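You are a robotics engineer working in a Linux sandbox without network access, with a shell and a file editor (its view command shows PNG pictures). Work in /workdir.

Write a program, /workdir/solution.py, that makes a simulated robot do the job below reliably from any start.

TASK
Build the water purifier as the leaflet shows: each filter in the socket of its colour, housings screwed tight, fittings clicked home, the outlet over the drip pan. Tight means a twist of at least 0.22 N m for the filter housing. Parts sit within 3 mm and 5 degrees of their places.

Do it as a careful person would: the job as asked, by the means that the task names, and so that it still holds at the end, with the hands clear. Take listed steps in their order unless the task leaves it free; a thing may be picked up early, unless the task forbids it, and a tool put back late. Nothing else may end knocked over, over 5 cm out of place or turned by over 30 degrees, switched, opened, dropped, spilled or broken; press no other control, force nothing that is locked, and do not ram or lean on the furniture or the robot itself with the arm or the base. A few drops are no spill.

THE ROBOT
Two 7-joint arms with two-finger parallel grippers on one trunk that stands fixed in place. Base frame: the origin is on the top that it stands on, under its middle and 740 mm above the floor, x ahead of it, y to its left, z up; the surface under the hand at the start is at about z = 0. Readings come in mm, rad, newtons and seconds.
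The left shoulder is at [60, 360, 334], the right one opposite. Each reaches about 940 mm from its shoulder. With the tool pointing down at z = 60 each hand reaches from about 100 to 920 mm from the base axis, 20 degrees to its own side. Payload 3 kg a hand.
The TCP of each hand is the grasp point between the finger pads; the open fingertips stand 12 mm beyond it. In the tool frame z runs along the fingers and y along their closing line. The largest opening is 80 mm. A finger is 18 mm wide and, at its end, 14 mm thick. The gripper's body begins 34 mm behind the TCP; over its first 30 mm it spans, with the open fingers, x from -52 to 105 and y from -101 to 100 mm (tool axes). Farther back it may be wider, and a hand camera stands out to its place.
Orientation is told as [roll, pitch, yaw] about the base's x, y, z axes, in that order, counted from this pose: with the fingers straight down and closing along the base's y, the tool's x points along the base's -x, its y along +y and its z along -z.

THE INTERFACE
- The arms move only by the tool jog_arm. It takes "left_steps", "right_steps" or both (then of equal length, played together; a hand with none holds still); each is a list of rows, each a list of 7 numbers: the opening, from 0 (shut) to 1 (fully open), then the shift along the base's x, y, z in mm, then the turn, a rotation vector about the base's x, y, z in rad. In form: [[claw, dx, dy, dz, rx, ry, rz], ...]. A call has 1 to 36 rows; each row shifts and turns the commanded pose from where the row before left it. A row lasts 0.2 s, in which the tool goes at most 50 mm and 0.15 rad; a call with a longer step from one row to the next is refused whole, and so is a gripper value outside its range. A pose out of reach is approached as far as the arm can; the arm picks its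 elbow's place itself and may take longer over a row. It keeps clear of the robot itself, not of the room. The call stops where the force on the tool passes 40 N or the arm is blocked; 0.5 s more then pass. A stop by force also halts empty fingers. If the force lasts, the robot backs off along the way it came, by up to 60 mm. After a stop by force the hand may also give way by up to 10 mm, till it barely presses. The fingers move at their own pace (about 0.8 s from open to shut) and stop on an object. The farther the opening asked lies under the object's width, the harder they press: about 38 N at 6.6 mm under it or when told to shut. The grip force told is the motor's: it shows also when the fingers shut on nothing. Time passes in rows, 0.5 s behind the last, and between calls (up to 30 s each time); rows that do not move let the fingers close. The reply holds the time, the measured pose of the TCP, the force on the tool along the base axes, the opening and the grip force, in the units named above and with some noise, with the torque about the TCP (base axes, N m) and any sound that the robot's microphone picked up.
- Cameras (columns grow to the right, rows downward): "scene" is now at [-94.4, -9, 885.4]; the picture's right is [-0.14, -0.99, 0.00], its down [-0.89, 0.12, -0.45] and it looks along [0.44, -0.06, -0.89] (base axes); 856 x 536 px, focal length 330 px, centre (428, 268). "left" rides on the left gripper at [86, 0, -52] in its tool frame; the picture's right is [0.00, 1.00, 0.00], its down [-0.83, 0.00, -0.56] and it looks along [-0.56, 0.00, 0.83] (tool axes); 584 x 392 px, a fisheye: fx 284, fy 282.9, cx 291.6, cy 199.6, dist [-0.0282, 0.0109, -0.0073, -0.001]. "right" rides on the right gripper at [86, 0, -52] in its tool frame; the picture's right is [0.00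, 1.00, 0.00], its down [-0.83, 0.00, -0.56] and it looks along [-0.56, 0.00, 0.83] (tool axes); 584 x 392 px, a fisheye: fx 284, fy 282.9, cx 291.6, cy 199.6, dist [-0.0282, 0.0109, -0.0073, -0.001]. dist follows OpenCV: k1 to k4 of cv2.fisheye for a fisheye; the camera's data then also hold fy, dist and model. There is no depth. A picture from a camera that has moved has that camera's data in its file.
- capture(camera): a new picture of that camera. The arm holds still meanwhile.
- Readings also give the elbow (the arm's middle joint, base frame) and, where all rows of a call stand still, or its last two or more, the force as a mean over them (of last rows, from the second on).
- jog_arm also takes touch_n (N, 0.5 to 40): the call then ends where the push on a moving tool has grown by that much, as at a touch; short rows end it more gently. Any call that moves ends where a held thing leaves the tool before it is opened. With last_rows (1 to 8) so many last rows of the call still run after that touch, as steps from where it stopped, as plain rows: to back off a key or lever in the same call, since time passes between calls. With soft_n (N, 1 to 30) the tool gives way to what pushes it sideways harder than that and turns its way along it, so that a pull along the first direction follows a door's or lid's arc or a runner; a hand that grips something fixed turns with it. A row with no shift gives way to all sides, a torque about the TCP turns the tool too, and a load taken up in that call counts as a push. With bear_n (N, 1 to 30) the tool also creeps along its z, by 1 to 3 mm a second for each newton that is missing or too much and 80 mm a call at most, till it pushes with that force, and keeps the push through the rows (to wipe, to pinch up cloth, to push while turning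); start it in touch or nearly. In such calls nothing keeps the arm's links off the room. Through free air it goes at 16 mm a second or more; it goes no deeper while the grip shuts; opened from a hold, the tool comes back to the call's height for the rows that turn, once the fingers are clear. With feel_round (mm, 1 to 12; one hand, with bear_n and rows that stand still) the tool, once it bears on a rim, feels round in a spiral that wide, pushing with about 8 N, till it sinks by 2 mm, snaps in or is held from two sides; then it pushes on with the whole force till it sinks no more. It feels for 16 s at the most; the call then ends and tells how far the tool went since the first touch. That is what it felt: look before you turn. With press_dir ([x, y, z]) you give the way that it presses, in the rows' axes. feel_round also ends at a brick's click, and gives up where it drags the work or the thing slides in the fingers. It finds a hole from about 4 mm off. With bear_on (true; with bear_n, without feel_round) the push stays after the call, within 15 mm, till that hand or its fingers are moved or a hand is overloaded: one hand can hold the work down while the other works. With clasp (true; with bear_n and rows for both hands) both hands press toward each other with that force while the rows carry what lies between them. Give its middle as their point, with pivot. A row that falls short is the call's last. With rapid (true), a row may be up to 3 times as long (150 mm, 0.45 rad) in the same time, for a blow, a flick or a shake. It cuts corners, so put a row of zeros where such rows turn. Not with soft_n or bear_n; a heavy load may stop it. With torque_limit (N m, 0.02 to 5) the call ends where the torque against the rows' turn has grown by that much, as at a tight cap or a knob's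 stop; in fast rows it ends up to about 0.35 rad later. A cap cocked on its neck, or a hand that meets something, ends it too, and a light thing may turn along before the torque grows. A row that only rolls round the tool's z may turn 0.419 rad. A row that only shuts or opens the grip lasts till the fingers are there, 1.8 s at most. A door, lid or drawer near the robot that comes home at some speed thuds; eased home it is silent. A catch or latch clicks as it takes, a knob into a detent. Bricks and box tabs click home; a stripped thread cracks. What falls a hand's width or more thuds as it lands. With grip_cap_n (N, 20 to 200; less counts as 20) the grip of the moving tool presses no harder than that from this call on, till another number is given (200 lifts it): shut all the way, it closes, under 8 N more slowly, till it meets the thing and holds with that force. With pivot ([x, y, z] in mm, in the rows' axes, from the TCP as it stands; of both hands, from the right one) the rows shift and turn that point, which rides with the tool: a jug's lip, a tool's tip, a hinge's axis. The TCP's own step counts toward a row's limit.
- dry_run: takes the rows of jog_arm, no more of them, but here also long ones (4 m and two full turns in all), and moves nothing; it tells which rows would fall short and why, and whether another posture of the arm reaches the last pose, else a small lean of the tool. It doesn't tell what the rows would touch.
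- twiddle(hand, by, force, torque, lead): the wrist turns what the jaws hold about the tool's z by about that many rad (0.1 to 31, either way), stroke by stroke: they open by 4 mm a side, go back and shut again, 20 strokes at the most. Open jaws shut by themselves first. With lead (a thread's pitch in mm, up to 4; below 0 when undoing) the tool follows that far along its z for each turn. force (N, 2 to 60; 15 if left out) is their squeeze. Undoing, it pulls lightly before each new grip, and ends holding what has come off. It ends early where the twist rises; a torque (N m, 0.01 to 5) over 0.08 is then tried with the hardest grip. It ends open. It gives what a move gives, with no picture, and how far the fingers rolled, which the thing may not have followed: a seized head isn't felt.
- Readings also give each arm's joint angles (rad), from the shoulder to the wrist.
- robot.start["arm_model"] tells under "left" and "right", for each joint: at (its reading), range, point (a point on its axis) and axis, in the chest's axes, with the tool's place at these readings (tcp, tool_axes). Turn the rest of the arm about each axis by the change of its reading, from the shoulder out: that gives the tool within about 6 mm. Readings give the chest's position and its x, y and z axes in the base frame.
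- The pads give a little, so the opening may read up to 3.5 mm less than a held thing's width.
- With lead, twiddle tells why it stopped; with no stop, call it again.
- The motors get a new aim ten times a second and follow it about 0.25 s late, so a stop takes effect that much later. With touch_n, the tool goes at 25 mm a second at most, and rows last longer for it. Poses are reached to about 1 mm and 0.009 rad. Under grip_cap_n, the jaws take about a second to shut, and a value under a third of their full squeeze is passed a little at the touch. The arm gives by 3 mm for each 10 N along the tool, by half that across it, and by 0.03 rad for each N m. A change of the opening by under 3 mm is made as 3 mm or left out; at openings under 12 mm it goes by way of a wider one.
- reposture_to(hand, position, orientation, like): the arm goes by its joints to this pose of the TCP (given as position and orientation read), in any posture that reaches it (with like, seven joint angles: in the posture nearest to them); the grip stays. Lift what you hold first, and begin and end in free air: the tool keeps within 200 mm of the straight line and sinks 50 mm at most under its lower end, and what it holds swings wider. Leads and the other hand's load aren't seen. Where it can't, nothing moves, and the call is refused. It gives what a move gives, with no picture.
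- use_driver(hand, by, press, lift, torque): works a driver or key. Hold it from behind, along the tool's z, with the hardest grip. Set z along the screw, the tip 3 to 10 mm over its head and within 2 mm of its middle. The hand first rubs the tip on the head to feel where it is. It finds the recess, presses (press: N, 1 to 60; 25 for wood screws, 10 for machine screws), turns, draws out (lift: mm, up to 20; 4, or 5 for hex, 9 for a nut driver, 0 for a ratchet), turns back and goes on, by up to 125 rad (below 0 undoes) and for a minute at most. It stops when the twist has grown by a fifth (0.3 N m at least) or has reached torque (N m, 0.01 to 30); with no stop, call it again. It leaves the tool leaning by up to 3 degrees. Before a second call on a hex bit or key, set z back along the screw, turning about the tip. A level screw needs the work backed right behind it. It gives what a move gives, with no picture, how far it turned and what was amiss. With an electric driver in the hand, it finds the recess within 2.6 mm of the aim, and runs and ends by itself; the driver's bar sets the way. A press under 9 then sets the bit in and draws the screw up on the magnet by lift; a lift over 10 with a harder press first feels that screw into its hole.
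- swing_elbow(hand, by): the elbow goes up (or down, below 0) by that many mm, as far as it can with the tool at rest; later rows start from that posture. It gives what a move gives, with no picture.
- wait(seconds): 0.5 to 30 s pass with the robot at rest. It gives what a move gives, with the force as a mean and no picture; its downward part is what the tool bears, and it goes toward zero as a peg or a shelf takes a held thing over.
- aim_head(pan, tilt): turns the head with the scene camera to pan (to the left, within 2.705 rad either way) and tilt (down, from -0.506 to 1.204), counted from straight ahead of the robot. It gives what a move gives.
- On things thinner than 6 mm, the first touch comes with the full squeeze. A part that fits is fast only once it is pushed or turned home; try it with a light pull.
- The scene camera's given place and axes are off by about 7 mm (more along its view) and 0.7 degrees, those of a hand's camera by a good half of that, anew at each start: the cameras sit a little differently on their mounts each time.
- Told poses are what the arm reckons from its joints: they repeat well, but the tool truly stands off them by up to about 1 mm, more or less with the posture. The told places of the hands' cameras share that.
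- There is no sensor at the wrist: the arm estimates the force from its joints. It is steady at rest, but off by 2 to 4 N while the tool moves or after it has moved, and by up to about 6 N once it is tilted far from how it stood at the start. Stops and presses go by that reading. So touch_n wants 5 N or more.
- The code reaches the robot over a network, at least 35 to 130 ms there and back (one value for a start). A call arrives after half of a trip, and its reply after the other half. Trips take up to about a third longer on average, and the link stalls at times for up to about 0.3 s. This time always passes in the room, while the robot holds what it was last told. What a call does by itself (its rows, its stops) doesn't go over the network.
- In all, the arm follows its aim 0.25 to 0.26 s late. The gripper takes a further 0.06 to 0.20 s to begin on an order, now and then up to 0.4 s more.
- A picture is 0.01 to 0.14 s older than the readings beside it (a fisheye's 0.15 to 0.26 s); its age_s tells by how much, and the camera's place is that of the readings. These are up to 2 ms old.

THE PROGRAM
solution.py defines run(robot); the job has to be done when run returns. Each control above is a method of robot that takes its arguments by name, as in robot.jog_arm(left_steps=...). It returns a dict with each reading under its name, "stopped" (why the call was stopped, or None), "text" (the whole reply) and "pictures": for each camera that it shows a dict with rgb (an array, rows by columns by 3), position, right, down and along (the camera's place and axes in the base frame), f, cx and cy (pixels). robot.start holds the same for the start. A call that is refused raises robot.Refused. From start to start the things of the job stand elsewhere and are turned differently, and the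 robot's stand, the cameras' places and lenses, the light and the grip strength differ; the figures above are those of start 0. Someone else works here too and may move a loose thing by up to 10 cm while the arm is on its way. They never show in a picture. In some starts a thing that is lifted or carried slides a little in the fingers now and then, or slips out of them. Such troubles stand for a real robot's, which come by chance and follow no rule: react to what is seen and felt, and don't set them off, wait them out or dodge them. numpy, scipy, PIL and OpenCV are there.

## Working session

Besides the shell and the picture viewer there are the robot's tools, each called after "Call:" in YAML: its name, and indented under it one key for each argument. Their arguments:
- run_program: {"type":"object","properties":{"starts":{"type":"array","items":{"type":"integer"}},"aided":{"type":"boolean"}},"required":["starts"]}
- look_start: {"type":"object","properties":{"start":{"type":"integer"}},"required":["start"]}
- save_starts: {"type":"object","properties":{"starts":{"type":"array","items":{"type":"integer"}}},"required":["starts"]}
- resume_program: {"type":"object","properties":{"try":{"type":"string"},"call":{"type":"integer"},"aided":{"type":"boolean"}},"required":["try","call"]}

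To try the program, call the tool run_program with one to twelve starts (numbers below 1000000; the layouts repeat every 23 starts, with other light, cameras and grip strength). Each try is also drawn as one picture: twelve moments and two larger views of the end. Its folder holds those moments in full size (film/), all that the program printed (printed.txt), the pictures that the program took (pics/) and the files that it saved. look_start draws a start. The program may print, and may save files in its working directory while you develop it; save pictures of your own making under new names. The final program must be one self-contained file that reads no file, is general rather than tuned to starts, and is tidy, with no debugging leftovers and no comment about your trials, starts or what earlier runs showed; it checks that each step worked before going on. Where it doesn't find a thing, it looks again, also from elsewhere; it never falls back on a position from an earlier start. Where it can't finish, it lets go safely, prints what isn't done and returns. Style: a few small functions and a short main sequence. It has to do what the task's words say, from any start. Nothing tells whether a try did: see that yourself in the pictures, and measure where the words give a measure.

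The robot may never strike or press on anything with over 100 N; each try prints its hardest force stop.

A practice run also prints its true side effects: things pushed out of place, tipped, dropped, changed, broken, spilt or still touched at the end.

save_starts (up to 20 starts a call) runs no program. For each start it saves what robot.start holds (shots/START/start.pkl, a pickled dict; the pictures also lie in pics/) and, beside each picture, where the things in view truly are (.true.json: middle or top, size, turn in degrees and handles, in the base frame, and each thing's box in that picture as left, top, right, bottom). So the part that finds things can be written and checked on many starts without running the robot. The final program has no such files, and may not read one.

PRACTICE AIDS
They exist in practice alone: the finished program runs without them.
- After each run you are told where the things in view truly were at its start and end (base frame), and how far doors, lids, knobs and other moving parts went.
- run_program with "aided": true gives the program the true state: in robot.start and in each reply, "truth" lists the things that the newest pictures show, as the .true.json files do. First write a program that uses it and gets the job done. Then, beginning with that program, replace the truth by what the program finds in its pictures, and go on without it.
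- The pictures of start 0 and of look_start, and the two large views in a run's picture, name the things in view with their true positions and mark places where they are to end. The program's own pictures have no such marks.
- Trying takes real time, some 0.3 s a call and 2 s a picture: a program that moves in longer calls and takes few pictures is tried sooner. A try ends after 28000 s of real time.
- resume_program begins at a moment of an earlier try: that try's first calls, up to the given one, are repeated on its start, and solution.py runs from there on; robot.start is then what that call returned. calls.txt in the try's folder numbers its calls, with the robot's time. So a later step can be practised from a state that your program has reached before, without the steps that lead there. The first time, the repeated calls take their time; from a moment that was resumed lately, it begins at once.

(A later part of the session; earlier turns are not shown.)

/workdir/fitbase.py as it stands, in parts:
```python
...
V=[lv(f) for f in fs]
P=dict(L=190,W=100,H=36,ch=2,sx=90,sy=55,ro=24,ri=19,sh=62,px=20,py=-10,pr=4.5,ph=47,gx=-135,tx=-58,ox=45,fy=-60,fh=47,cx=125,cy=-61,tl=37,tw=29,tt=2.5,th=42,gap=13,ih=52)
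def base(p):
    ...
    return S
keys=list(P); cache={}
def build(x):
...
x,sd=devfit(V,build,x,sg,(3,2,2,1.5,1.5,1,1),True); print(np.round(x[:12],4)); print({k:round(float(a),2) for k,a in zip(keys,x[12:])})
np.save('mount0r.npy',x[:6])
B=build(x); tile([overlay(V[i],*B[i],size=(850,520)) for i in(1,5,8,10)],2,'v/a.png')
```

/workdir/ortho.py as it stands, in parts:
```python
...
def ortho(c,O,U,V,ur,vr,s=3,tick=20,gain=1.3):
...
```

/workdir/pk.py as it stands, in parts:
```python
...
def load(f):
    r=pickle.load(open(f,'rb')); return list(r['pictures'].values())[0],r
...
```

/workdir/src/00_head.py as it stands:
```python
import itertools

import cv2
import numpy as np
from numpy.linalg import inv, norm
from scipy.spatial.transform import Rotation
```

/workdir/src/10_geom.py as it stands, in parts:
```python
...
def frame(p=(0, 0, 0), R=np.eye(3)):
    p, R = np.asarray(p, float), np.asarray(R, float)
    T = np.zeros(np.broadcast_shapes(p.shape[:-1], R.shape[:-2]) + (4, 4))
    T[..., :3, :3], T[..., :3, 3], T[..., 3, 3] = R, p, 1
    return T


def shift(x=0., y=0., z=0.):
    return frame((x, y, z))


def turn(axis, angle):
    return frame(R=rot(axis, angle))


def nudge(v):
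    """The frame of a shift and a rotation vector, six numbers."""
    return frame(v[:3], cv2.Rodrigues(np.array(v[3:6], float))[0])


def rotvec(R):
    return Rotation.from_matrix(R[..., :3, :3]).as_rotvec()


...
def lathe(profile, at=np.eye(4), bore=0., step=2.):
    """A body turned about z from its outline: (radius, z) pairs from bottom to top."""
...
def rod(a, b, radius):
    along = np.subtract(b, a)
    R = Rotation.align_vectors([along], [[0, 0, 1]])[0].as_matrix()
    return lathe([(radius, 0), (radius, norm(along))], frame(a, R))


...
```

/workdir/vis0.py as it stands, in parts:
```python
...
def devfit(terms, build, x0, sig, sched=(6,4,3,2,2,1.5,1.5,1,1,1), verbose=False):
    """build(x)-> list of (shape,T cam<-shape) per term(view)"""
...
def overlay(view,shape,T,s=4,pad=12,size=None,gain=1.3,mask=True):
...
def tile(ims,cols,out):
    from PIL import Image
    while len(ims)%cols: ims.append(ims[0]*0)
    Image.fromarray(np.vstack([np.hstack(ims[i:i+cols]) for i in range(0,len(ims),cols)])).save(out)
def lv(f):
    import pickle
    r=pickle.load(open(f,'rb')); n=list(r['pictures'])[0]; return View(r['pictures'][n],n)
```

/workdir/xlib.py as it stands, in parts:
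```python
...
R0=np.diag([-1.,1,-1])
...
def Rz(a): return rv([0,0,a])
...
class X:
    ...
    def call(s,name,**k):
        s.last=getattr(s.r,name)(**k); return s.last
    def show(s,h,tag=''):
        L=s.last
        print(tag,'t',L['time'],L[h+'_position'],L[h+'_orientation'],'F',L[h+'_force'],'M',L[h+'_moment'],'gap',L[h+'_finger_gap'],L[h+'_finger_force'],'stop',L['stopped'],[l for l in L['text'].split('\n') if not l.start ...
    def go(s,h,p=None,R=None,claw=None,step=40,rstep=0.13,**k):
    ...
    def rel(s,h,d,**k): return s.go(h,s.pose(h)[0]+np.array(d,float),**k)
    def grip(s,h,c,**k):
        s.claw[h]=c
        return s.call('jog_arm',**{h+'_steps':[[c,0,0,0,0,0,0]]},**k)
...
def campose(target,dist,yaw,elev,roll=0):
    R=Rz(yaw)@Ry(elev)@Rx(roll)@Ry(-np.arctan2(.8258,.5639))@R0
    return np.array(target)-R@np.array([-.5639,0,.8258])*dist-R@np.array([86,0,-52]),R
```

View /workdir/v/a.png

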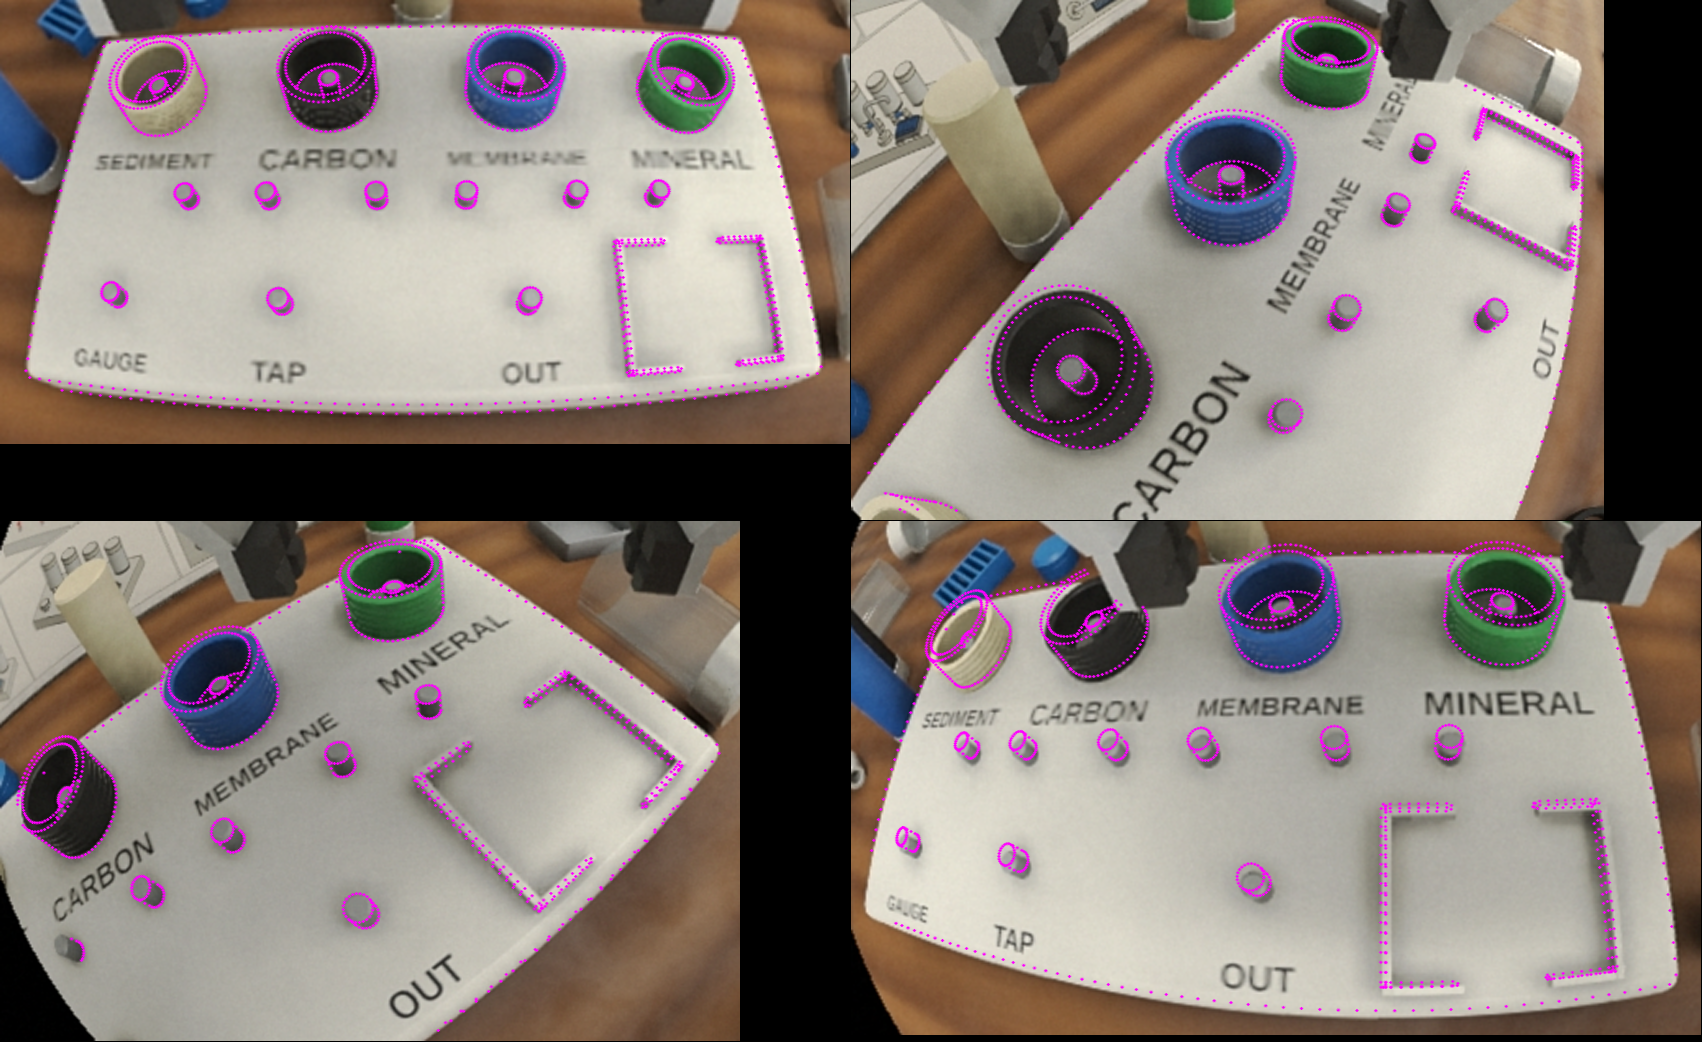

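```bash
cd /workdir; python3 - <<'E'
s=open('fitbase.py').read()
s=s[:s.index("keys=list(P)")]
s=s.replace("P=dict(L=190,W=100,H=36,ch=2,sx=90,sy=55,ro=24,ri=19,sh=62,px=20,py=-10,pr=4.5,ph=47,gx=-135,tx=-58,ox=45,fy=-60,fh=47,cx=125,cy=-61,tl=37,tw=29,tt=2.5,th=42,gap=13,ih=52)","P=dict(L=190,W=100,H=36,ch=2,sx=90,sy=52,ro=23.5,ri=19,sh=62,px=20,py=-8,pr=4.5,ph=47,gx=-140,tx=-60,ox=45,fy=-58,fh=47,cx=125,cy=-61,tl=36.5,tw=28.5,tt=2.5,th=42,gap=13,ih=51)")
open('basem.py','w').write(s)
E
cat > fitbase2.py <<'E'
from basem import *
np.set_printoptions(precision=2,suppress=True,linewidth=200)
keys=list(P); m=np.load('mount0r.npy'); Tb=shift(335,-150)@turn(2,-np.pi/2)
Ts=[inv(v.told@nudge(m))@Tb for v in V]
p=np.array(list(P.values()),float)
for it in range(4):
    S=base(dict(zip(keys,p)))
    for i,v in enumerate(V):
        x,_=devfit([v],lambda x:[(S,nudge(x)@Ts[i])],np.zeros(6),[5,5,5,.02,.02,.02],(5,4,3,2,2,1.5,1) if it==0 else (1.5,1,1)); Ts[i]=nudge(x)@Ts[i]
    sg=np.ones(len(p))*2; 
    for k in('sh','sx','L','W'): sg[keys.index(k)]=0
    def b(x):
        S=base(dict(zip(keys,x))); return [(S,T) for T in Ts]
    p,_=devfit(V,b,p,sg,(2,1.5,1) if it==0 else (1,1),it==3)
    print({k:round(float(a),2) for k,a in zip(keys,p)})
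for f,v,T in zip(fs,V,Ts):
    M=inv(v.told)@Tb@inv(T); print(f,M[:3,3],rotvec(M)*1000)
S=base(dict(zip(keys,p))); tile([overlay(V[i],S,Ts[i],size=(850,520)) for i in(5,10)],2,'v/a.png')
E
time python3 fitbase2.py
cat > solution.py <<'E'
import sys; sys.path.insert(0,'/workdir')
from xlib import *
def run(robot):
    x=X(robot); x.verbose=False
    def cap(h,n):
        r=robot.capture(camera=h); r['state']=x.last; pickle.dump(r,open(n+'.pkl','wb'))
    x.jump('left',[350,450,400],R0)
    k=0
    for h in('right','left'):
      for a,e,d in ((0,1.1,330),(1.5,1.1,300),(-1.5,1.1,300),(.8,1.4,280),(2.5,.8,350),(-2.5,.8,350),(0.5,.9,230),(-.6,1.3,330)):
        if not x.jump(h,*campose([335,-150,40],d,a,e)): continue
        cap(h,f'c_{h}_{k}_a'); cap(h,f'c_{h}_{k}_b'); x.call('wait',seconds=1); cap(h,f'c_{h}_{k}_c'); k+=1
      x.jump(h,[350,-450 if h=='right' else 450,400],R0)
E
```

```text
{'L': 190.0, 'W': 100.0, 'H': 37.38, 'ch': 3.52, 'sx': 90.0, 'sy': 52.01, 'ro': 23.08, 'ri': 18.94, 'sh': 62.0, 'px': 20.02, 'py': -8.0, 'pr': 4.5, 'ph': 46.82, 'gx': -140.17, 'tx': -60.05, 'ox': 44.87, 'fy': -58.05, 'fh': 46.89, 'cx': 125.01, 'cy': -61.19, 'tl': 36.35, 'tw': 28.26, 'tt': 2.81, 'th': 42.31, 'gap': 13.96, 'ih': 50.65}
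{'L': 190.0, 'W': 100.0, 'H': 37.4, 'ch': 3.62, 'sx': 90.0, 'sy': 52.02, 'ro': 23.04, 'ri': 18.85, 'sh': 62.0, 'px': 20.02, 'py': -8.02, 'pr': 4.51, 'ph': 46.83, 'gx': -140.17, 'tx': -60.04, 'ox': 44.92, 'fy': -58.05, 'fh': 46.92, 'cx': 124.98, 'cy': -61.17, 'tl': 36.28, 'tw': 28.26, 'tt': 2.8, 'th': 42.66, 'gap': 14.14, 'ih': 50.54}
{'L': 190.0, 'W': 100.0, 'H': 37.41, 'ch': 3.71, 'sx': 90.0, 'sy': 52.04, 'ro': 23.05, 'ri': 18.77, 'sh': 62.0, 'px': 20.02, 'py': -8.02, 'pr': 4.51, 'ph': 46.84, 'gx': -140.16, 'tx': -60.03, 'ox': 44.95, 'fy': -58.05, 'fh': 46.96, 'cx': 124.98, 'cy': -61.16, 'tl': 36.28, 'tw': 28.25, 'tt': 2.8, 'th': 42.8, 'gap': 14.12, 'ih': 50.51}
1 20238 rms 0.18 in 0.44
1 20231 rms 0.18 in 0.44
{'L': 190.0, 'W': 100.0, 'H': 37.43, 'ch': 3.79, 'sx': 90.0, 'sy': 52.05, 'ro': 23.06, 'ri': 18.71, 'sh': 62.0, 'px': 20.02, 'py': -8.01, 'pr': 4.51, 'ph': 46.85, 'gx': -140.14, 'tx': -60.03, 'ox': 44.97, 'fy': -58.04, 'fh': 46.98, 'cx': 124.99, 'cy': -61.14, 'tl': 36.27, 'tw': 28.25, 'tt': 2.8, 'th': 42.86, 'gap': 14.13, 'ih': 50.48}
runs/005_start0/base_0.7_1.1.pkl [-2.57  2.11 -1.32] [ 2.43 -2.89 10.28]
runs/005_start0/base_0_1.1.pkl [-2.46  2.31 -1.59] [ 4.74 -0.4   6.77]
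runs/005_start0/base_1.5_1.1.pkl [-3.93  3.75 -1.93] [6.84 1.83 7.07]
runs/005_start0/base_-1.5_1.1.pkl [-1.16  3.71 -2.09] [ 8.82 -7.48  4.43]
runs/005_start0/base_-0.7_1.1.pkl [-2.73  2.46 -2.24] [4.49 0.24 5.97]
runs/005_start0/sock_-1_0.9.pkl [-1.56  2.08 -1.69] [ 7.26 -8.57  9.26]
runs/005_start0/sock_1_0.9.pkl [-3.7  2.2 -1.8] [ 4.4  -1.06  7.97]
runs/005_start0/sock_0_0.9.pkl [-2.8   3.22 -1.31] [ 6.64 -2.48  8.18]
runs/005_start0/tray_0_0.9.pkl [-2.18  1.13 -1.23] [ 4.75 -4.    5.3 ]
runs/004_start0/base1.pkl [-1.91  4.14 -2.03] [13.17 -3.52 11.17]
runs/004_start0/base2.pkl [-2.27  3.72 -1.03] [ 2.91  1.79 11.59]
runs/004_start0/base0.pkl [-2.99  3.44 -1.06] [-7.19 -3.3   8.89]
runs/007_start0/tray_2_1.0.pkl [-2.38  2.29 -3.13] [ 1.17 -2.21  9.63]
real	1m17.189s
user	1m15.572s
sys	0m2.340s
```

Call:
run_program:
  starts: [0]
  aided: true

```text
start 0: the program ran to its end; ended at 98 s after 83 calls; force stops 0; side effects: none; picture: runs/008_start0/film.png
truly, at the start (base frame, mm): purifier base middle [335.0, -150.0, 31.0], turned -90.0 degrees; gasket middle [222.0, 152.0, 4.0], turned 126.0 degrees; sediment filter middle [475.0, -150.0, 48.0], turned -61.0 degrees; gasket middle [162.0, -126.0, 4.0], turned -73.0 degrees; carbon filter middle [407.0, 145.0, 48.0], turned -2.0 degrees; gasket middle [123.0, -27.0, 4.0], turned 76.0 degrees; membrane filter middle [368.0, 82.0, 48.0], turned -120.0 degrees; gasket middle [143.0, -585.0, 4.0], turned 117.0 degrees; mineral filter middle [503.0, -351.0, 48.0], turned 84.0 degrees; drip pan middle [412.0, -464.0, 9.0], turned 74.0 degrees; drip grid middle [491.0, 84.0, 10.0], turned -29.0 degrees; filter housing middle [458.0, 217.0, 29.0], turned -17.0 degrees; filter housing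 middle [535.0, -479.0, 29.0], turned 6.0 degrees; filter housing middle [589.0, 202.0, 29.0], turned -70.0 degrees; filter housing middle [293.0, -397.0, 29.0], turned -3.0 degrees; pressure gauge middle [176.0, -374.0, 13.0], turned -160.0 degrees
truly, at the end (base frame, mm): purifier base middle [335.0, -150.0, 31.0], turned -90.0 degrees; gasket middle [222.0, 152.0, 4.0], turned 126.0 degrees; sediment filter middle [475.0, -150.0, 48.0], turned -61.0 degrees; gasket middle [162.0, -126.0, 4.0], turned -73.0 degrees; carbon filter middle [407.0, 145.0, 48.0], turned -2.0 degrees; gasket middle [123.0, -27.0, 4.0], turned 76.0 degrees; membrane filter middle [368.0, 82.0, 48.0], turned -120.0 degrees; gasket middle [143.0, -585.0, 4.0], turned 117.0 degrees; mineral filter middle [503.0, -351.0, 48.0], turned 84.0 degrees; drip pan middle [412.0, -464.0, 9.0], turned 74.0 degrees; drip grid middle [491.0, 84.0, 10.0], turned -29.0 degrees; filter housing middle [458.0, 217.0, 29.0], turned -17.0 degrees; filter housing middle [535.0, -479.0, 29.0], turned 6.0 degrees; filter housing middle [589.0, 202.0, 29.0], turned -70.0 degrees; filter housing middle [293.0, -397.0, 29.0], turned -3.0 degrees; pressure gauge middle [176.0, -374.0, 13.0], turned -160.0 degrees
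```

```bash
cd /workdir
cat > fitbase3.py <<'E'
from basem import *
import pickle
np.set_printoptions(precision=2,suppress=True,linewidth=200)
P.update(H=37.5,ch=3.8,ro=23,ri=18.7,tl=36.3,tw=28.3,tt=2.8,th=42.9,gap=14,ih=50.5); S=base(P); Tb=shift(335,-150)@turn(2,-np.pi/2)
out={}
for f in sorted(glob.glob('runs/008_start0/c_*')):
    v=lv(f); T0=inv(v.told@nudge([-2.5,2.5,-1.5,.005,0,.008] if v.name=='right' else np.zeros(6)))@Tb
    x,_=devfit([v],lambda x:[(S,nudge(x)@T0)],np.zeros(6),[5,5,5,.02,.02,.02],(8,6,5,4,3,2,2,1.5,1,1)); T=nudge(x)@T0
    st=pickle.load(open(f,'rb'))['state']; out[f]=(v.told,T,st)
    M=inv(v.told)@Tb@inv(T); print(f[16:],M[:3,3],rotvec(M)*1000,'|',v.told[:3,3],rotvec(v.told)*1000, (v.told@T)[:3,3])
pickle.dump(out,open('cal8.pkl','wb'))
E
python3 fitbase3.py
```

```text
c_left_10_a.pkl [1.46 1.58 5.82] [-0.58 -3.58 -3.99] | [324.9 -14.4 308.1] [2671.94   95.43   23.75] [ 334.5  -145.82    4.4 ]
c_left_10_b.pkl [1.42 1.48 5.68] [-1.04 -3.6  -4.06] | [325.  -14.4 308. ] [2672.03   94.8    23.6 ] [ 334.55 -145.82    4.26]
c_left_10_c.pkl [1.41 1.36 6.04] [-0.85 -3.77 -2.18] | [325.  -14.4 308. ] [2672.31   93.73   23.32] [ 334.58 -145.83    4.66]
c_left_11_a.pkl [0.61 2.19 6.82] [-1.45  1.2  -3.15] | [ 301.  -184.7  316.5] [1151.83 2837.79  243.52] [ 333.03 -153.36    6.28]
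c_left_11_b.pkl [1.11 1.74 6.81] [-2.66 -0.81 -1.46] | [ 301.  -184.6  316.5] [1152.85 2836.95  243.37] [ 332.99 -153.22    6.29]
c_left_11_c.pkl [1.17 1.71 6.81] [-2.94 -1.04 -1.32] | [ 301.  -184.6  316.5] [1153.38 2836.4   243.34] [ 332.94 -153.25    6.29]
c_left_12_a.pkl [-0.56  0.37  6.08] [-3.53  1.44  2.61] | [ 531.  -296.6  291.3] [ 1185.71 -2351.32  -953.06] [ 339.47 -153.23    3.26]
c_left_12_b.pkl [-0.99  0.14  6.11] [-3.69  5.99 -3.04] | [ 530.5 -296.9  291.5] [ 1178.18 -2356.97  -954.59] [ 340.04 -152.32    3.4 ]
c_left_12_c.pkl [-0.39  0.26  6.1 ] [-3.32  2.24  1.08] | [ 530.4 -297.   291.4] [ 1175.64 -2358.7   -955.68] [ 339.59 -152.86    3.4 ]
c_left_13_a.pkl [-3.09  6.58  3.81] [11.74 12.8   7.75] | [529.7  -3.4 291.6] [ 2160.97 -1081.54  -431.99] [ 336.97 -146.06    0.95]
c_left_13_b.pkl [-2.82  6.35  3.67] [10.75 11.56  9.15] | [529.8  -3.6 291.6] [ 2160.86 -1082.4   -432.69] [ 337.09 -146.16    0.78]
c_left_13_c.pkl [-2.56  6.81  4.42] [12.02  7.31  8.72] | [530.3  -4.  291.6] [ 2160.39 -1083.93  -433.6 ] [ 338.29 -146.96    1.3 ]
c_left_14_a.pkl [0.6  0.95 6.3 ] [ 1.55  1.87 -0.32] | [ 208.7 -218.9  220.9] [1376.07 2305.29  807.18] [ 331.69 -153.01    4.55]
c_left_14_b.pkl [0.61 1.05 6.32] [ 1.71  1.52 -0.01] | [ 208.7 -218.9  220.9] [1376.34 2305.23  807.09] [ 331.62 -152.97    4.52]
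c_left_14_c.pkl [0.63 1.1  6.36] [1.89 1.35 0.32] | [ 208.7 -218.8  220.8] [1376.88 2305.01  807.11] [ 331.59 -152.97    4.55]
c_left_15_a.pkl [1.11 0.22 6.66] [-6.68 -6.64 -4.16] | [ 261.7 -100.8  359.1] [2565.08 1352.14  188.4 ] [ 332.17 -146.45    5.8 ]
c_left_15_b.pkl [1.58 0.41 6.54] [-6.2  -5.53 -3.9 ] | [ 261.6 -100.9  359.1] [2565.11 1352.34  188.84] [ 331.69 -147.19    5.66]
c_left_15_c.pkl [0.7  0.97 6.8 ] [-3.56 -0.4  -0.69] | [ 261.5 -101.   359. ] [2564.31 1352.79  189.59] [ 331.37 -148.22    5.99]
c_left_8_a.pkl [1.08 0.79 6.36] [-0.38  0.03 -0.28] | [ 184.2 -150.2  334.6] [1959.86 1956.47  469.05] [ 331.28 -151.07    5.26]
c_left_8_b.pkl [0.74 0.82 6.43] [-0.19  0.58  0.04] | [ 184.3 -150.1  334.6] [1959.7  1956.52  468.89] [ 331.29 -150.94    5.33]
c_left_8_c.pkl [ 1.06 -0.1   6.35] [-4.25 -0.31 -0.44] | [ 184.5 -150.   334.7] [1959.34 1956.49  468.91] [ 330.8  -150.93    5.08]
c_left_9_a.pkl [-0.36  2.49  6.37] [1.06 2.81 1.24] | [ 325.2 -286.4  307.8] [ 109.58 3038.39  727.07] [ 335.25 -154.82    4.69]
c_left_9_b.pkl [-0.61  2.46  6.29] [1.04 3.92 1.62] | [ 325.2 -286.4  307.8] [ 109.18 3038.45  727.16] [ 335.38 -154.77    4.64]
c_left_9_c.pkl [-0.56  2.44  6.32] [0.88 4.32 0.44] | [ 325.3 -286.4  307.8] [ 108.31 3038.35  727.21] [ 335.54 -154.82    4.65]
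c_right_0_a.pkl [-1.96  1.74 -1.64] [-0.68 -4.95  8.28] | [ 184.2 -149.3  333.7] [1955.81 1962.45  465.35] [ 333.92 -146.38   -2.37]
c_right_0_b.pkl [-2.07  2.47 -1.57] [ 3.42 -4.55  7.32] | [ 184.3 -149.4  333.8] [1956.33 1962.97  465.43] [ 334.62 -146.4    -2.01]
c_right_0_c.pkl [-1.99  2.63 -1.77] [ 4.46 -3.5   7.54] | [ 184.5 -149.5  333.9] [1956.66 1963.62  465.66] [ 334.92 -146.86   -2.11]
c_right_1_a.pkl [-4.45  3.54 -2.17] [5.69 1.76 8.23] | [ 324.6 -286.4  306.8] [ 110.85 3035.79  724.98] [ 331.29 -150.17   -2.79]
c_right_1_b.pkl [-4.35  3.57 -2.21] [5.87 1.42 8.15] | [ 324.5 -286.3  306.8] [ 111.33 3035.61  724.8 ] [ 331.27 -150.12   -2.81]
c_right_1_c.pkl [-4.11  3.65 -2.19] [6.03 0.54 9.35] | [ 324.4 -286.3  306.8] [ 112.28 3035.21  724.77] [ 331.24 -150.16   -2.81]
c_right_2_a.pkl [-1.49  2.65 -2.2 ] [ 6.8  -7.21  7.41] | [325.4 -14.  307.1] [2669.24   95.89   21.12] [ 338.83 -150.44   -2.23]
c_right_2_b.pkl [-1.47  2.87 -2.23] [ 7.36 -7.21  7.13] | [325.4 -14.  307.1] [2669.22   96.32   21.25] [ 338.81 -150.44   -2.29]
c_right_2_c.pkl [-1.49  2.87 -2.18] [ 7.4  -7.04  6.46] | [325.3 -14.  307.1] [2669.19   97.16   21.62] [ 338.78 -150.43   -2.23]
c_right_3_a.pkl [-2.2   3.78 -1.43] [ 4.85 -3.52  8.87] | [ 301.2 -184.6  315.2] [1154.3  2840.65  242.21] [ 331.3  -149.15   -1.83]
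c_right_3_b.pkl [-2.45  3.68 -1.49] [ 4.49 -2.17  7.2 ] | [ 301.1 -184.6  315.2] [1154.93 2840.18  242.38] [ 331.42 -149.27   -1.89]
c_right_3_c.pkl [-2.31  3.58 -1.52] [ 4.   -2.74  8.32] | [ 301.  -184.4  315.2] [1155.92 2839.28  242.67] [ 331.36 -149.27   -1.92]
c_right_4_a.pkl [-4.05  1.48 -2.57] [ 2.2  -0.87  7.71] | [ 530.2 -295.6  290.1] [ 1182.66 -2358.34  -951.96] [ 331.43 -152.54   -2.36]
c_right_4_b.pkl [-3.69  1.47 -2.54] [ 1.6  -1.72  7.84] | [ 530.1 -295.6  290. ] [ 1182.2  -2358.55  -951.95] [ 331.62 -152.62   -2.48]
c_right_4_c.pkl [-3.53  1.47 -2.43] [ 1.42 -2.24  9.05] | [ 530.1 -295.6  290. ] [ 1181.48 -2358.91  -951.88] [ 331.71 -152.71   -2.45]
c_right_5_a.pkl [-5.49  8.03 -3.89] [18.03  4.4  16.  ] | [529.9  -3.5 290.3] [ 2158.88 -1084.29  -433.45] [ 335.18 -154.01   -4.03]
c_right_5_b.pkl [-5.01  8.18 -3.95] [18.16  2.94 15.48] | [530.   -3.6 290.3] [ 2158.84 -1085.02  -433.83] [ 335.25 -154.07   -4.14]
c_right_5_c.pkl [-4.86  8.15 -3.99] [18.24  2.38 16.47] | [530.   -3.8 290.3] [ 2158.65 -1086.14  -434.38] [ 335.21 -154.14   -4.13]
c_right_6_a.pkl [-2.36  2.97 -1.39] [ 8.04 -2.22 11.84] | [ 208.3 -218.7  218.8] [1367.73 2307.06  807.74] [ 334.   -147.55   -1.81]
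c_right_6_b.pkl [-2.49  2.99 -1.51] [ 8.12 -1.64 11.47] | [ 208.4 -218.6  218.8] [1367.19 2307.45  807.69] [ 334.08 -147.52   -1.9 ]
c_right_6_c.pkl [-2.51  3.25 -1.49] [ 8.65 -0.85 10.34] | [ 208.4 -218.6  218.9] [1366.53 2308.36  807.66] [ 334.07 -147.7    -1.96]
c_right_7_a.pkl [-2.73  3.32 -1.63] [ 4.73 -2.74  9.9 ] | [ 261.9 -100.   357.9] [2561.73 1352.97  184.38] [ 336.13 -146.39   -2.05]
c_right_7_b.pkl [-2.83  3.13 -1.71] [ 4.49 -2.3   9.16] | [ 261.9 -100.   357.8] [2561.4  1353.51  184.78] [ 336.21 -146.51   -2.09]
c_right_7_c.pkl [-3.05  3.17 -1.59] [ 4.33 -1.14  7.99] | [ 261.7 -100.   357.8] [2560.97 1354.09  185.91] [ 336.  -146.6   -2. ]
```

```bash
cd /workdir; cat > fitp.py <<'E'
from vis0 import *
import glob,sys
np.set_printoptions(precision=2,suppress=True,linewidth=200)
MT={'right':nudge([-2.6,3,-1.8,.005,-.002,.008]),'left':nudge([.6,1.2,6.35,0,.001,-.001])}
def fitshape(fs,make,P,T0,psig,fixed=(),first=(8,6,5,4,3,2),vs=.5,size=(420,330)):
    V=[lv(f) for f in fs]; keys=list(P); n=len(V); cache={}
    def build(x):
        k=tuple(x[6+2*n:])
        if k not in cache: cache[k]=make(**dict(zip(keys,k)))
        T=shift(*T0[:3,3])@nudge(x[:6])@frame(R=T0[:3,:3])
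        return [(cache[k],shift(*x[6+2*i:8+2*i])@inv(v.told@MT[v.name])@T) for i,v in enumerate(V)]
    x=np.r_[np.zeros(6+2*n),list(P.values())]; sg=np.r_[psig,np.zeros(2*n+len(P))]
    x,_=devfit(V,build,x,sg,first)
    sg[6:6+2*n]=vs*.2; sg[6+2*n:]=[0 if k in fixed else 1.5 for k in keys]
    x,_=devfit(V,build,x,sg,(3,2,2,1.5,1.5)); x,sd=devfit(V,build,x,sg,(1.5,1,1,1))
    print(np.round(x[:6+2*n],3),{k:round(float(a),2) for k,a in zip(keys,x[6+2*n:])})
    B=build(x); print('pose',(shift(*T0[:3,3])@nudge(x[:6])@frame(R=T0[:3,:3]))[:3].round(3).tolist())
    return [overlay(v,*b,size=size) for v,b in zip(V,B)]
def jumper(r0,h0,r1,h1,r2,h2,rt,ht,px,ri):
    return [lathe([(r0,0),(r0,h0),(r1,h0+.3),(r1,h1),(r2,h2)],shift(s*px),ri*0,step=1.73) for s in(-1,1)]+[rod((-11,0,ht),(11,0,ht),rt)]
def lying(x,y,z,a,t=np.pi/2): return shift(x,y,z)@turn(2,a)@turn(0,-t)   # up axis points to heading a+90deg
d='runs/005_start0/'
if __name__=='__main__':
    from ortho import ortho,load,Image
    a=[ortho(load(d+'jump_0.5_0.85.pkl')[0],[372,-655,10],[1,0,0],[0,1,0],(-60,60),(-60,60),4),ortho(load(d+'jump_-0.5_0.85.pkl')[0],[372,-655,10],[1,0,0],[0,1,0],(-60,60),(-60,60),4),ortho(load(d+'spout_-1.5_0.85.pkl')[0],[372,356,10],[1,0,0],[0,1,0],(-120,120),(-120,120),2)]
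    Image.fromarray(np.hstack(a)).save('v/a.png')
E
python3 fitp.py
```

```text
(no output)
```

View /workdir/v/a.png

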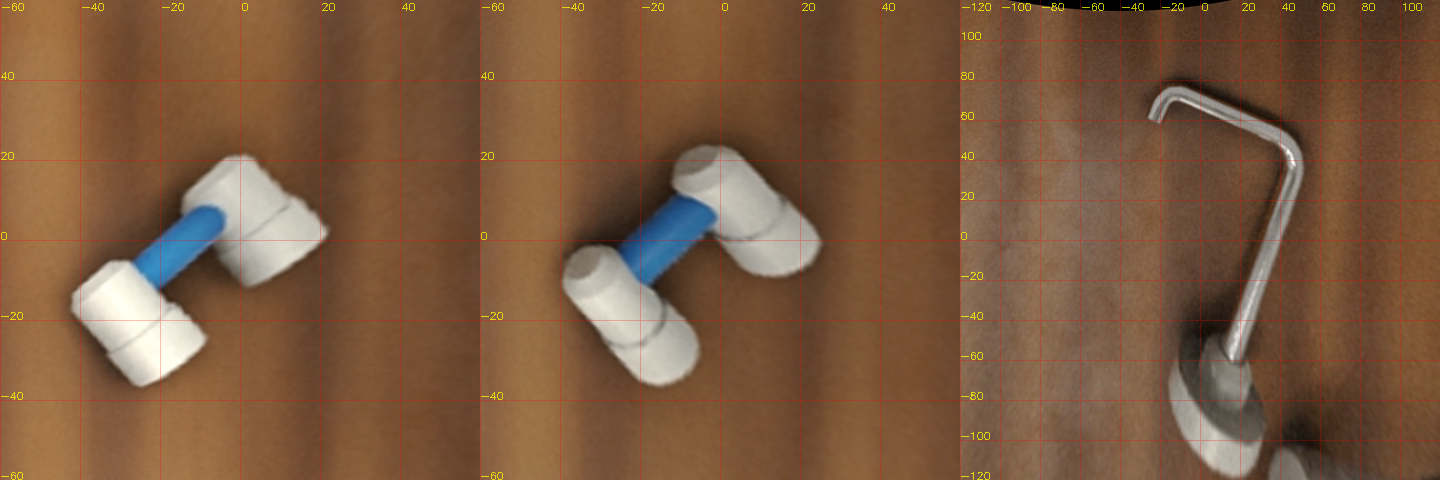

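```bash
cd /workdir; cat >> fitp.py <<'E'
def spout(rf,hf,rb,hb,hc,rt,H,A,b,b2,tip):
    S=[lathe([(rf-1,0),(rf,1),(rf,hf-1),(rf-1,hf)],step=2.07),lathe([(rb,hf),(rb,hb),(rb-3,hc)],step=2.07)]
    pts=[(0,hc),(0,H-b),(.293*b,H-.293*b),(b,H),(A-b2,H),(A-.293*b2,H-.293*b2),(A,H-b2),(A,tip)]
    return S+[rod((p[0],0,p[1]),(q[0],0,q[1]),rt) for p,q in zip(pts,pts[1:])]
def housing(rt,h0,rc,c,H): return [lathe([(rt,0),(rt,h0)],step=2.07),lathe([(rc,h0),(rc,H-c),(rc-c,H)],step=2.07)]
def filt(rf,hf,r,c,H): return [lathe([(rf,0),(rf,hf)],step=2.07),lathe([(r,hf),(r,H-c),(r-c,H)],step=2.07)]
def knob(r,c,H): return [lathe([(r,0),(r,H-c),(r-c,H)],step=2.07)]
def pan(a,b,H,t,f): return [box((-a,-b,0),(a,b,f))]+[box((-a,b-t,0),(a,b,H),turn(2,k)) for k in(0,np.pi)]+[box((a-t,-b,0),(a,b,H),turn(2,k)) for k in(0,np.pi)]
def grid(a,b,H,t,bt,bh,pitch): return [box((-a,b-t,0),(a,b,H),turn(2,k),step=2.07) for k in(0,np.pi)]+[box((k*pitch-bt,-b+t,H-bh),(k*pitch+bt,b-t,H),step=2.07) for k in np.arange(-3.5,4)]
E
cat > fp2.py <<'E'
from fitp import *
R=np.radians; I=[]
I+=fitshape(glob.glob(d+'jump_*'),jumper,dict(r0=10,h0=12,r1=9.3,h1=27,r2=6,h2=30,rt=5,ht=20,px=20,ri=5),lying(369,-673,10,R(40)),[5,5,1,.03,.03,.1])
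T=shift(372,356,13)@turn(2,R(157))@turn(0,R(98))@shift(-31.5,0,-65.5)
I+=fitshape([d+'spout_-1.5_0.85.pkl',d+'spout_1.5_0.85.pkl','runs/007_start0/spout_1.5_0.85.pkl'],spout,dict(rf=20,hf=12,rb=9,hb=20,hc=25,rt=4,H=127,A=80,b=12,b2=8,tip=110),T,[3,3,2,.05,.05,.05])
T=shift(535,-479,29)@turn(2,R(6))@turn(1,R(-89))@shift(0,0,-50.5)
I+=fitshape(glob.glob(d+'hous*'),housing,dict(rt=27,h0=81,rc=29,c=2,H=101),T,[3,3,1,.02,.02,.05],('H',))
I+=fitshape(['runs/004_start0/leaf_-250_50.pkl',d+'hous_1_0.85.pkl'],filt,dict(rf=18,hf=12,r=17,c=1.5,H=96),shift(503,-351),[3,3,0,0,0,0])
I+=fitshape(glob.glob(d+'knob*'),knob,dict(r=16,c=2,H=20),shift(495,-4),[3,3,0,0,0,0])
I+=fitshape(glob.glob(d+'pan*'),pan,dict(a=35.5,b=27.5,H=18,t=2.5,f=2.5),shift(412,-464)@turn(2,R(74)),[3,3,0,0,0,.05])
I+=fitshape(glob.glob(d+'grid*'),grid,dict(a=31,b=23,H=20,t=3,bt=1.5,bh=4,pitch=8.43),shift(491,84)@turn(2,R(-29)),[3,3,0,0,0,.05])
tile(I,4,'v/a.png')
E
time python3 fp2.py
```

```text
[ 4.07 -0.99 -1.05 -0.02 -0.01  0.02  0.25  0.04  0.15 -0.04 -0.07  0.01  0.12 -0.01] {'r0': 9.54, 'h0': 11.16, 'r1': 8.51, 'h1': 26.25, 'r2': 5.28, 'h2': 29.49, 'rt': 5.13, 'ht': 20.4, 'px': 19.85, 'ri': 5.0}
pose [[0.752, 0.009, -0.66, 373.072], [0.66, -0.018, 0.751, -673.993], [-0.005, -1.0, -0.02, 8.953]]
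[-0.08 -0.02 -2.32  0.02 -0.01 -0.    0.15 -0.03 -0.25 -0.02 -0.08  0.07] {'rf': 21.01, 'hf': 13.22, 'rb': 11.21, 'hb': 20.27, 'hc': 25.45, 'rt': 3.39, 'H': 124.63, 'A': 80.57, 'b': 11.79, 'b2': 8.12, 'tip': 109.22}
pose [[-0.92, 0.049, 0.389, 375.572], [0.392, 0.111, 0.913, 283.962], [0.001, 0.993, -0.121, 19.792]]
[-0.91  0.31 -0.23  0.   -0.01 -0.    0.01  0.06  0.12 -0.1   0.09  0.05] {'rt': 26.6, 'h0': 79.91, 'rc': 28.65, 'c': 2.51, 'H': 101.0}
pose [[0.008, -0.101, -0.995, 584.307], [0.001, 0.995, -0.101, -473.408], [1.0, -0.0, 0.008, 27.884]]
[-0.38  0.42  0.    0.    0.    0.   -0.    0.02  0.02 -0.01] {'rf': 17.8, 'hf': 14.47, 'r': 16.77, 'c': 1.71, 'H': 94.89}
pose [[1.0, 0.0, 0.0, 502.617], [0.0, 1.0, 0.0, -350.584], [0.0, 0.0, 1.0, 0.0]]
[ 1.43  0.07  0.    0.    0.    0.   -0.   -0.01  0.01  0.01] {'r': 15.97, 'c': 3.05, 'H': 18.95}
pose [[1.0, 0.0, 0.0, 496.432], [0.0, 1.0, 0.0, -3.933], [0.0, 0.0, 1.0, 0.0]]
[-0.54 -0.36  0.    0.    0.    0.01 -0.03 -0.   -0.06 -0.14 -0.06  0.1 ] {'a': 35.01, 'b': 28.55, 'H': 16.92, 't': 2.79, 'f': 1.82}
pose [[0.271, -0.963, 0.0, 411.461], [0.963, 0.271, 0.0, -464.364], [0.0, 0.0, 1.0, 0.0]]
[ 0.17 -1.41  0.    0.    0.    0.   -0.17  0.27 -0.02 -0.21  0.12 -0.04] {'a': 30.9, 'b': 22.65, 'H': 21.65, 't': 3.07, 'bt': 1.64, 'bh': 5.08, 'pitch': 8.22}
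pose [[0.876, 0.483, 0.0, 491.171], [-0.483, 0.876, 0.0, 82.586], [0.0, 0.0, 1.0, 0.0]]
real	0m9.398s
user	0m9.238s
sys	0m0.187s
```

View /workdir/v/a.png

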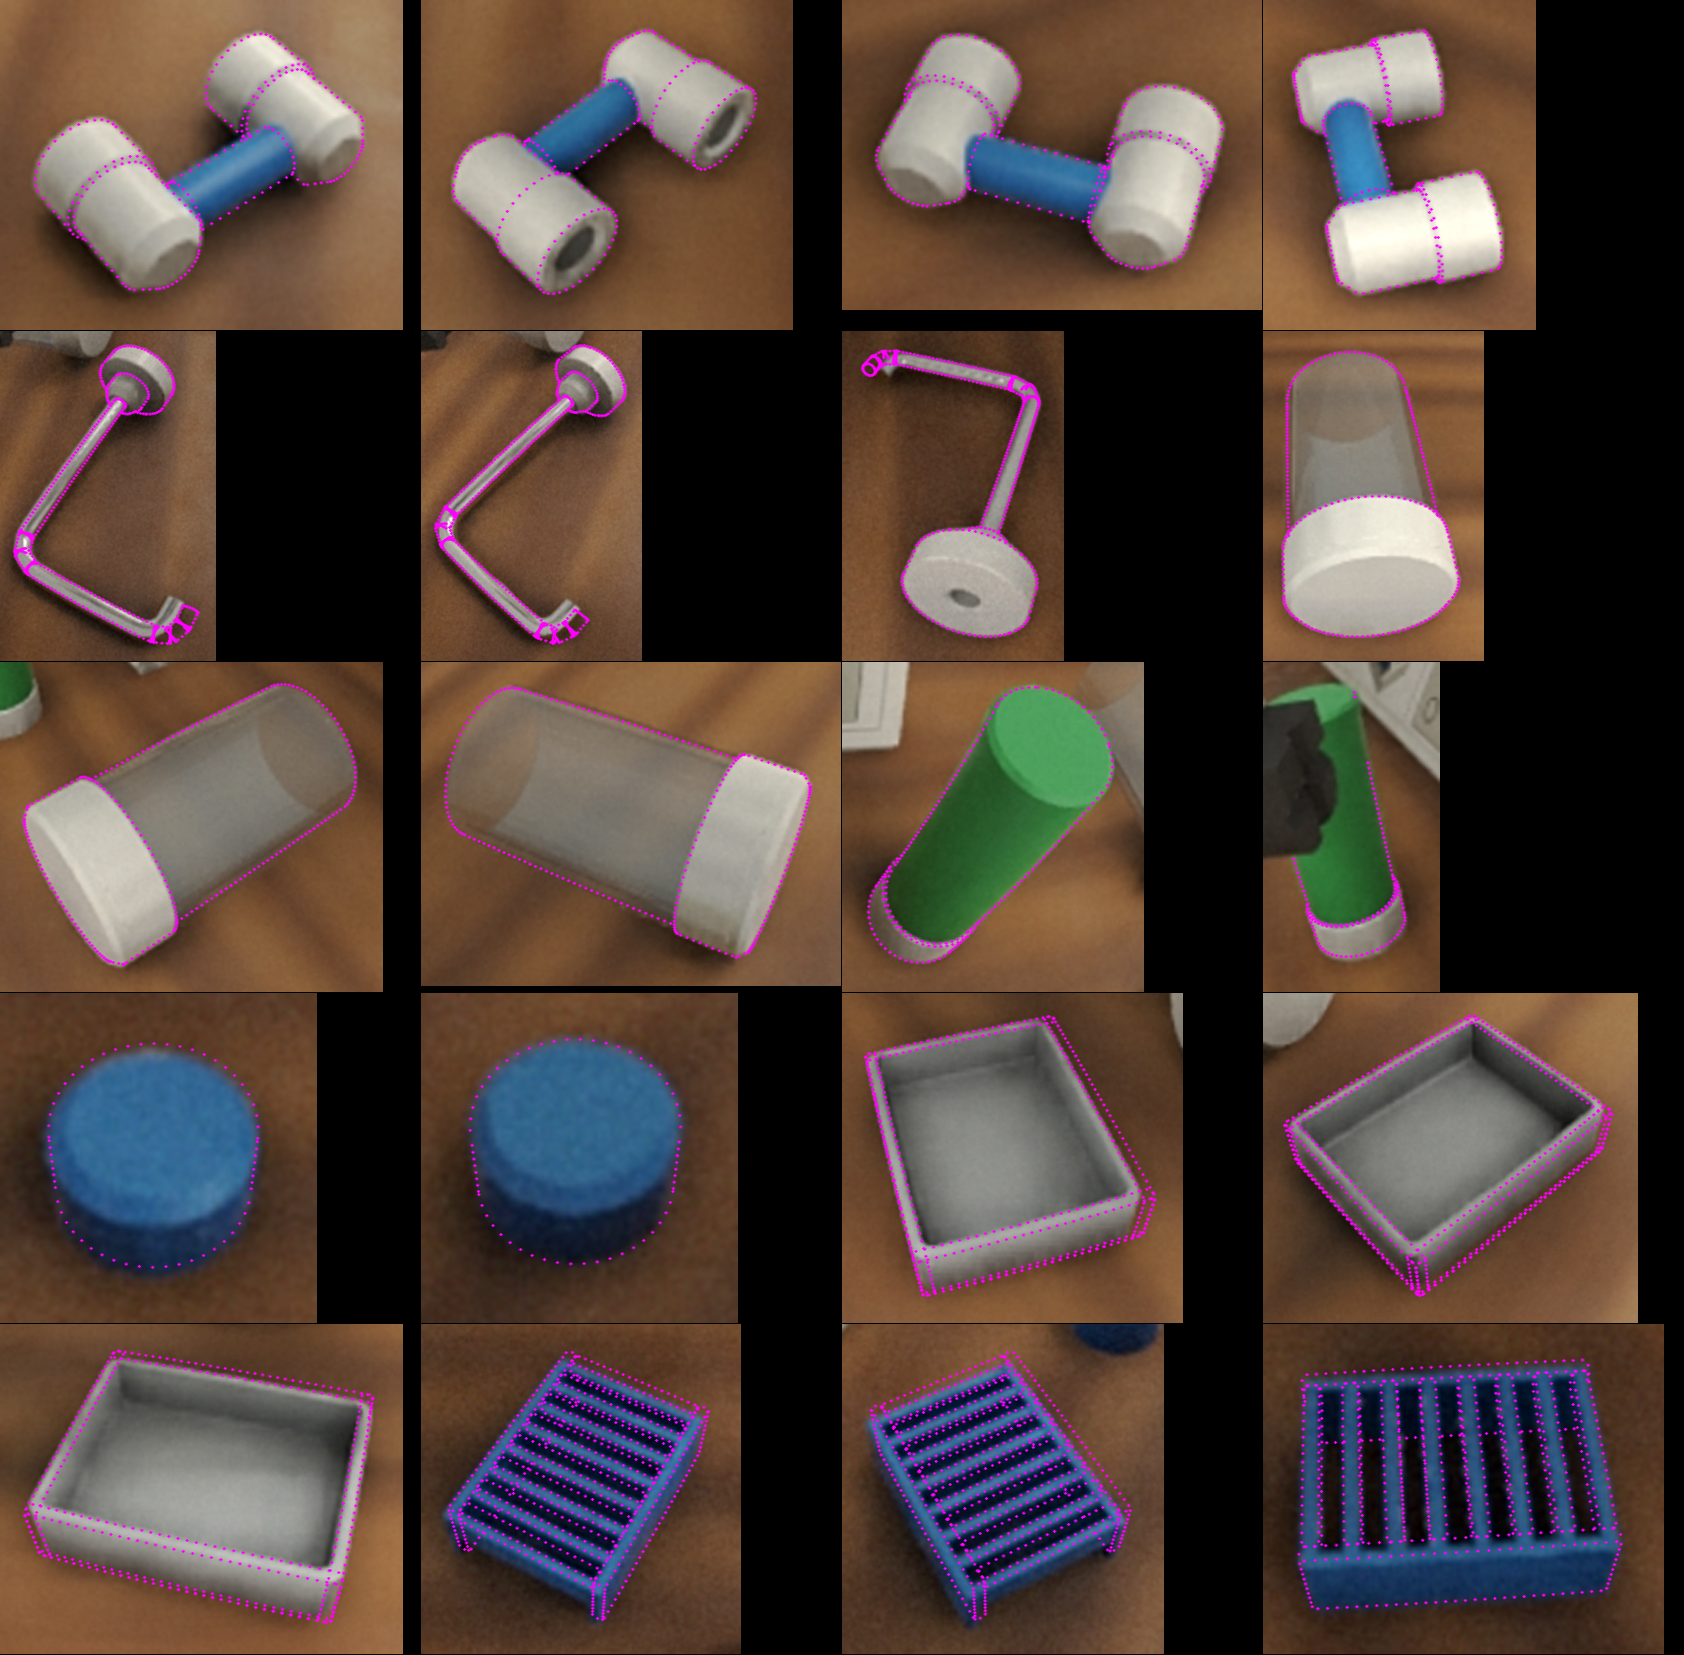

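```bash
cd /workdir
cat >> xlib.py <<'E'
def _cap(s,h,n):
    r=s.r.capture(camera=h); r['state']=s.last; pickle.dump(r,open(n+'.pkl','wb')); return r
X.snap=_cap
def _show(s,h,tag=''):
    L=s.last
    ex=[l for l in L['text'].split('\n') if not l.startswith(('left_','right_','time','chest','head')) and 'joints allow' not in l]
    print(tag,'t',L['time'],L[h+'_position'],L[h+'_orientation'],'F',L[h+'_force'],'M',L[h+'_moment'],'g',L[h+'_finger_gap'],L[h+'_finger_force'],ex or '')
X.show=_show
def _truth(s,name,near,cam='scene'):
    r=s.r.capture(camera=cam); c=[t for t in r['truth'] if name in t['name']]
    if not c: print('  truth: none'); return
    t=min(c,key=lambda t:np.hypot(t['centre'][0]-near[0],t['centre'][1]-near[1])); print('  truth',t['name'],t['centre'],t['size'],t['yaw'],t['tilt'],t['foot_top_z']); return t
X.truth=_truth
E
cat > solution.py <<'E'
import sys; sys.path.insert(0,'/workdir')
from xlib import *
def run(robot):
    x=X(robot); x.verbose=False
    x.jump('left',[350,450,400],R0)
    h='right'
    def gasket(h,p,yaw,s,w,tag,off=(0,0)):
        R=Rz(yaw)@R0
        x.jump(h,[*p,200],R); x.go(h,[*p,70],R); x.snap(h,tag+'0'); x.go(h,[*p,13.5],R,touch_n=8); x.show(h,'down')
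        for ww in w: x.grip(h,ww/80); x.show(h,f'grip{ww}')
        x.rel(h,[0,0,40]); x.show(h,'lift'); x.snap(h,tag+'1'); x.truth('gasket',p,h)
        x.rel(h,[0,0,150]); x.jump(h,[*s,200],R0); s=np.add(s,off); x.go(h,[*s,85],R0); x.snap(h,tag+'2'); x.truth('gasket',s,h)
        x.go(h,[*s,51],R0,touch_n=8); x.show(h,'place'); x.snap(h,tag+'3');x.truth('gasket',s,h)
        x.go(h,[*s,48],R0,touch_n=12); x.show(h,'press')
        x.grip(h,.85); x.rel(h,[0,0,50]); x.snap(h,tag+'4'); x.truth('gasket',s,h); x.go(h,[*s,200],claw=1)
    gasket(h,(162,-126),np.pi/2,(387,-105),(56,54),'ga')
    gasket(h,(143,-585),-1.2,(387,-195),(52,),'gb',(0,2.5))
    gasket(h,(123,-27),2.2,(387,-285),(40,0),'gc')
E
```

```text
(no output)
```

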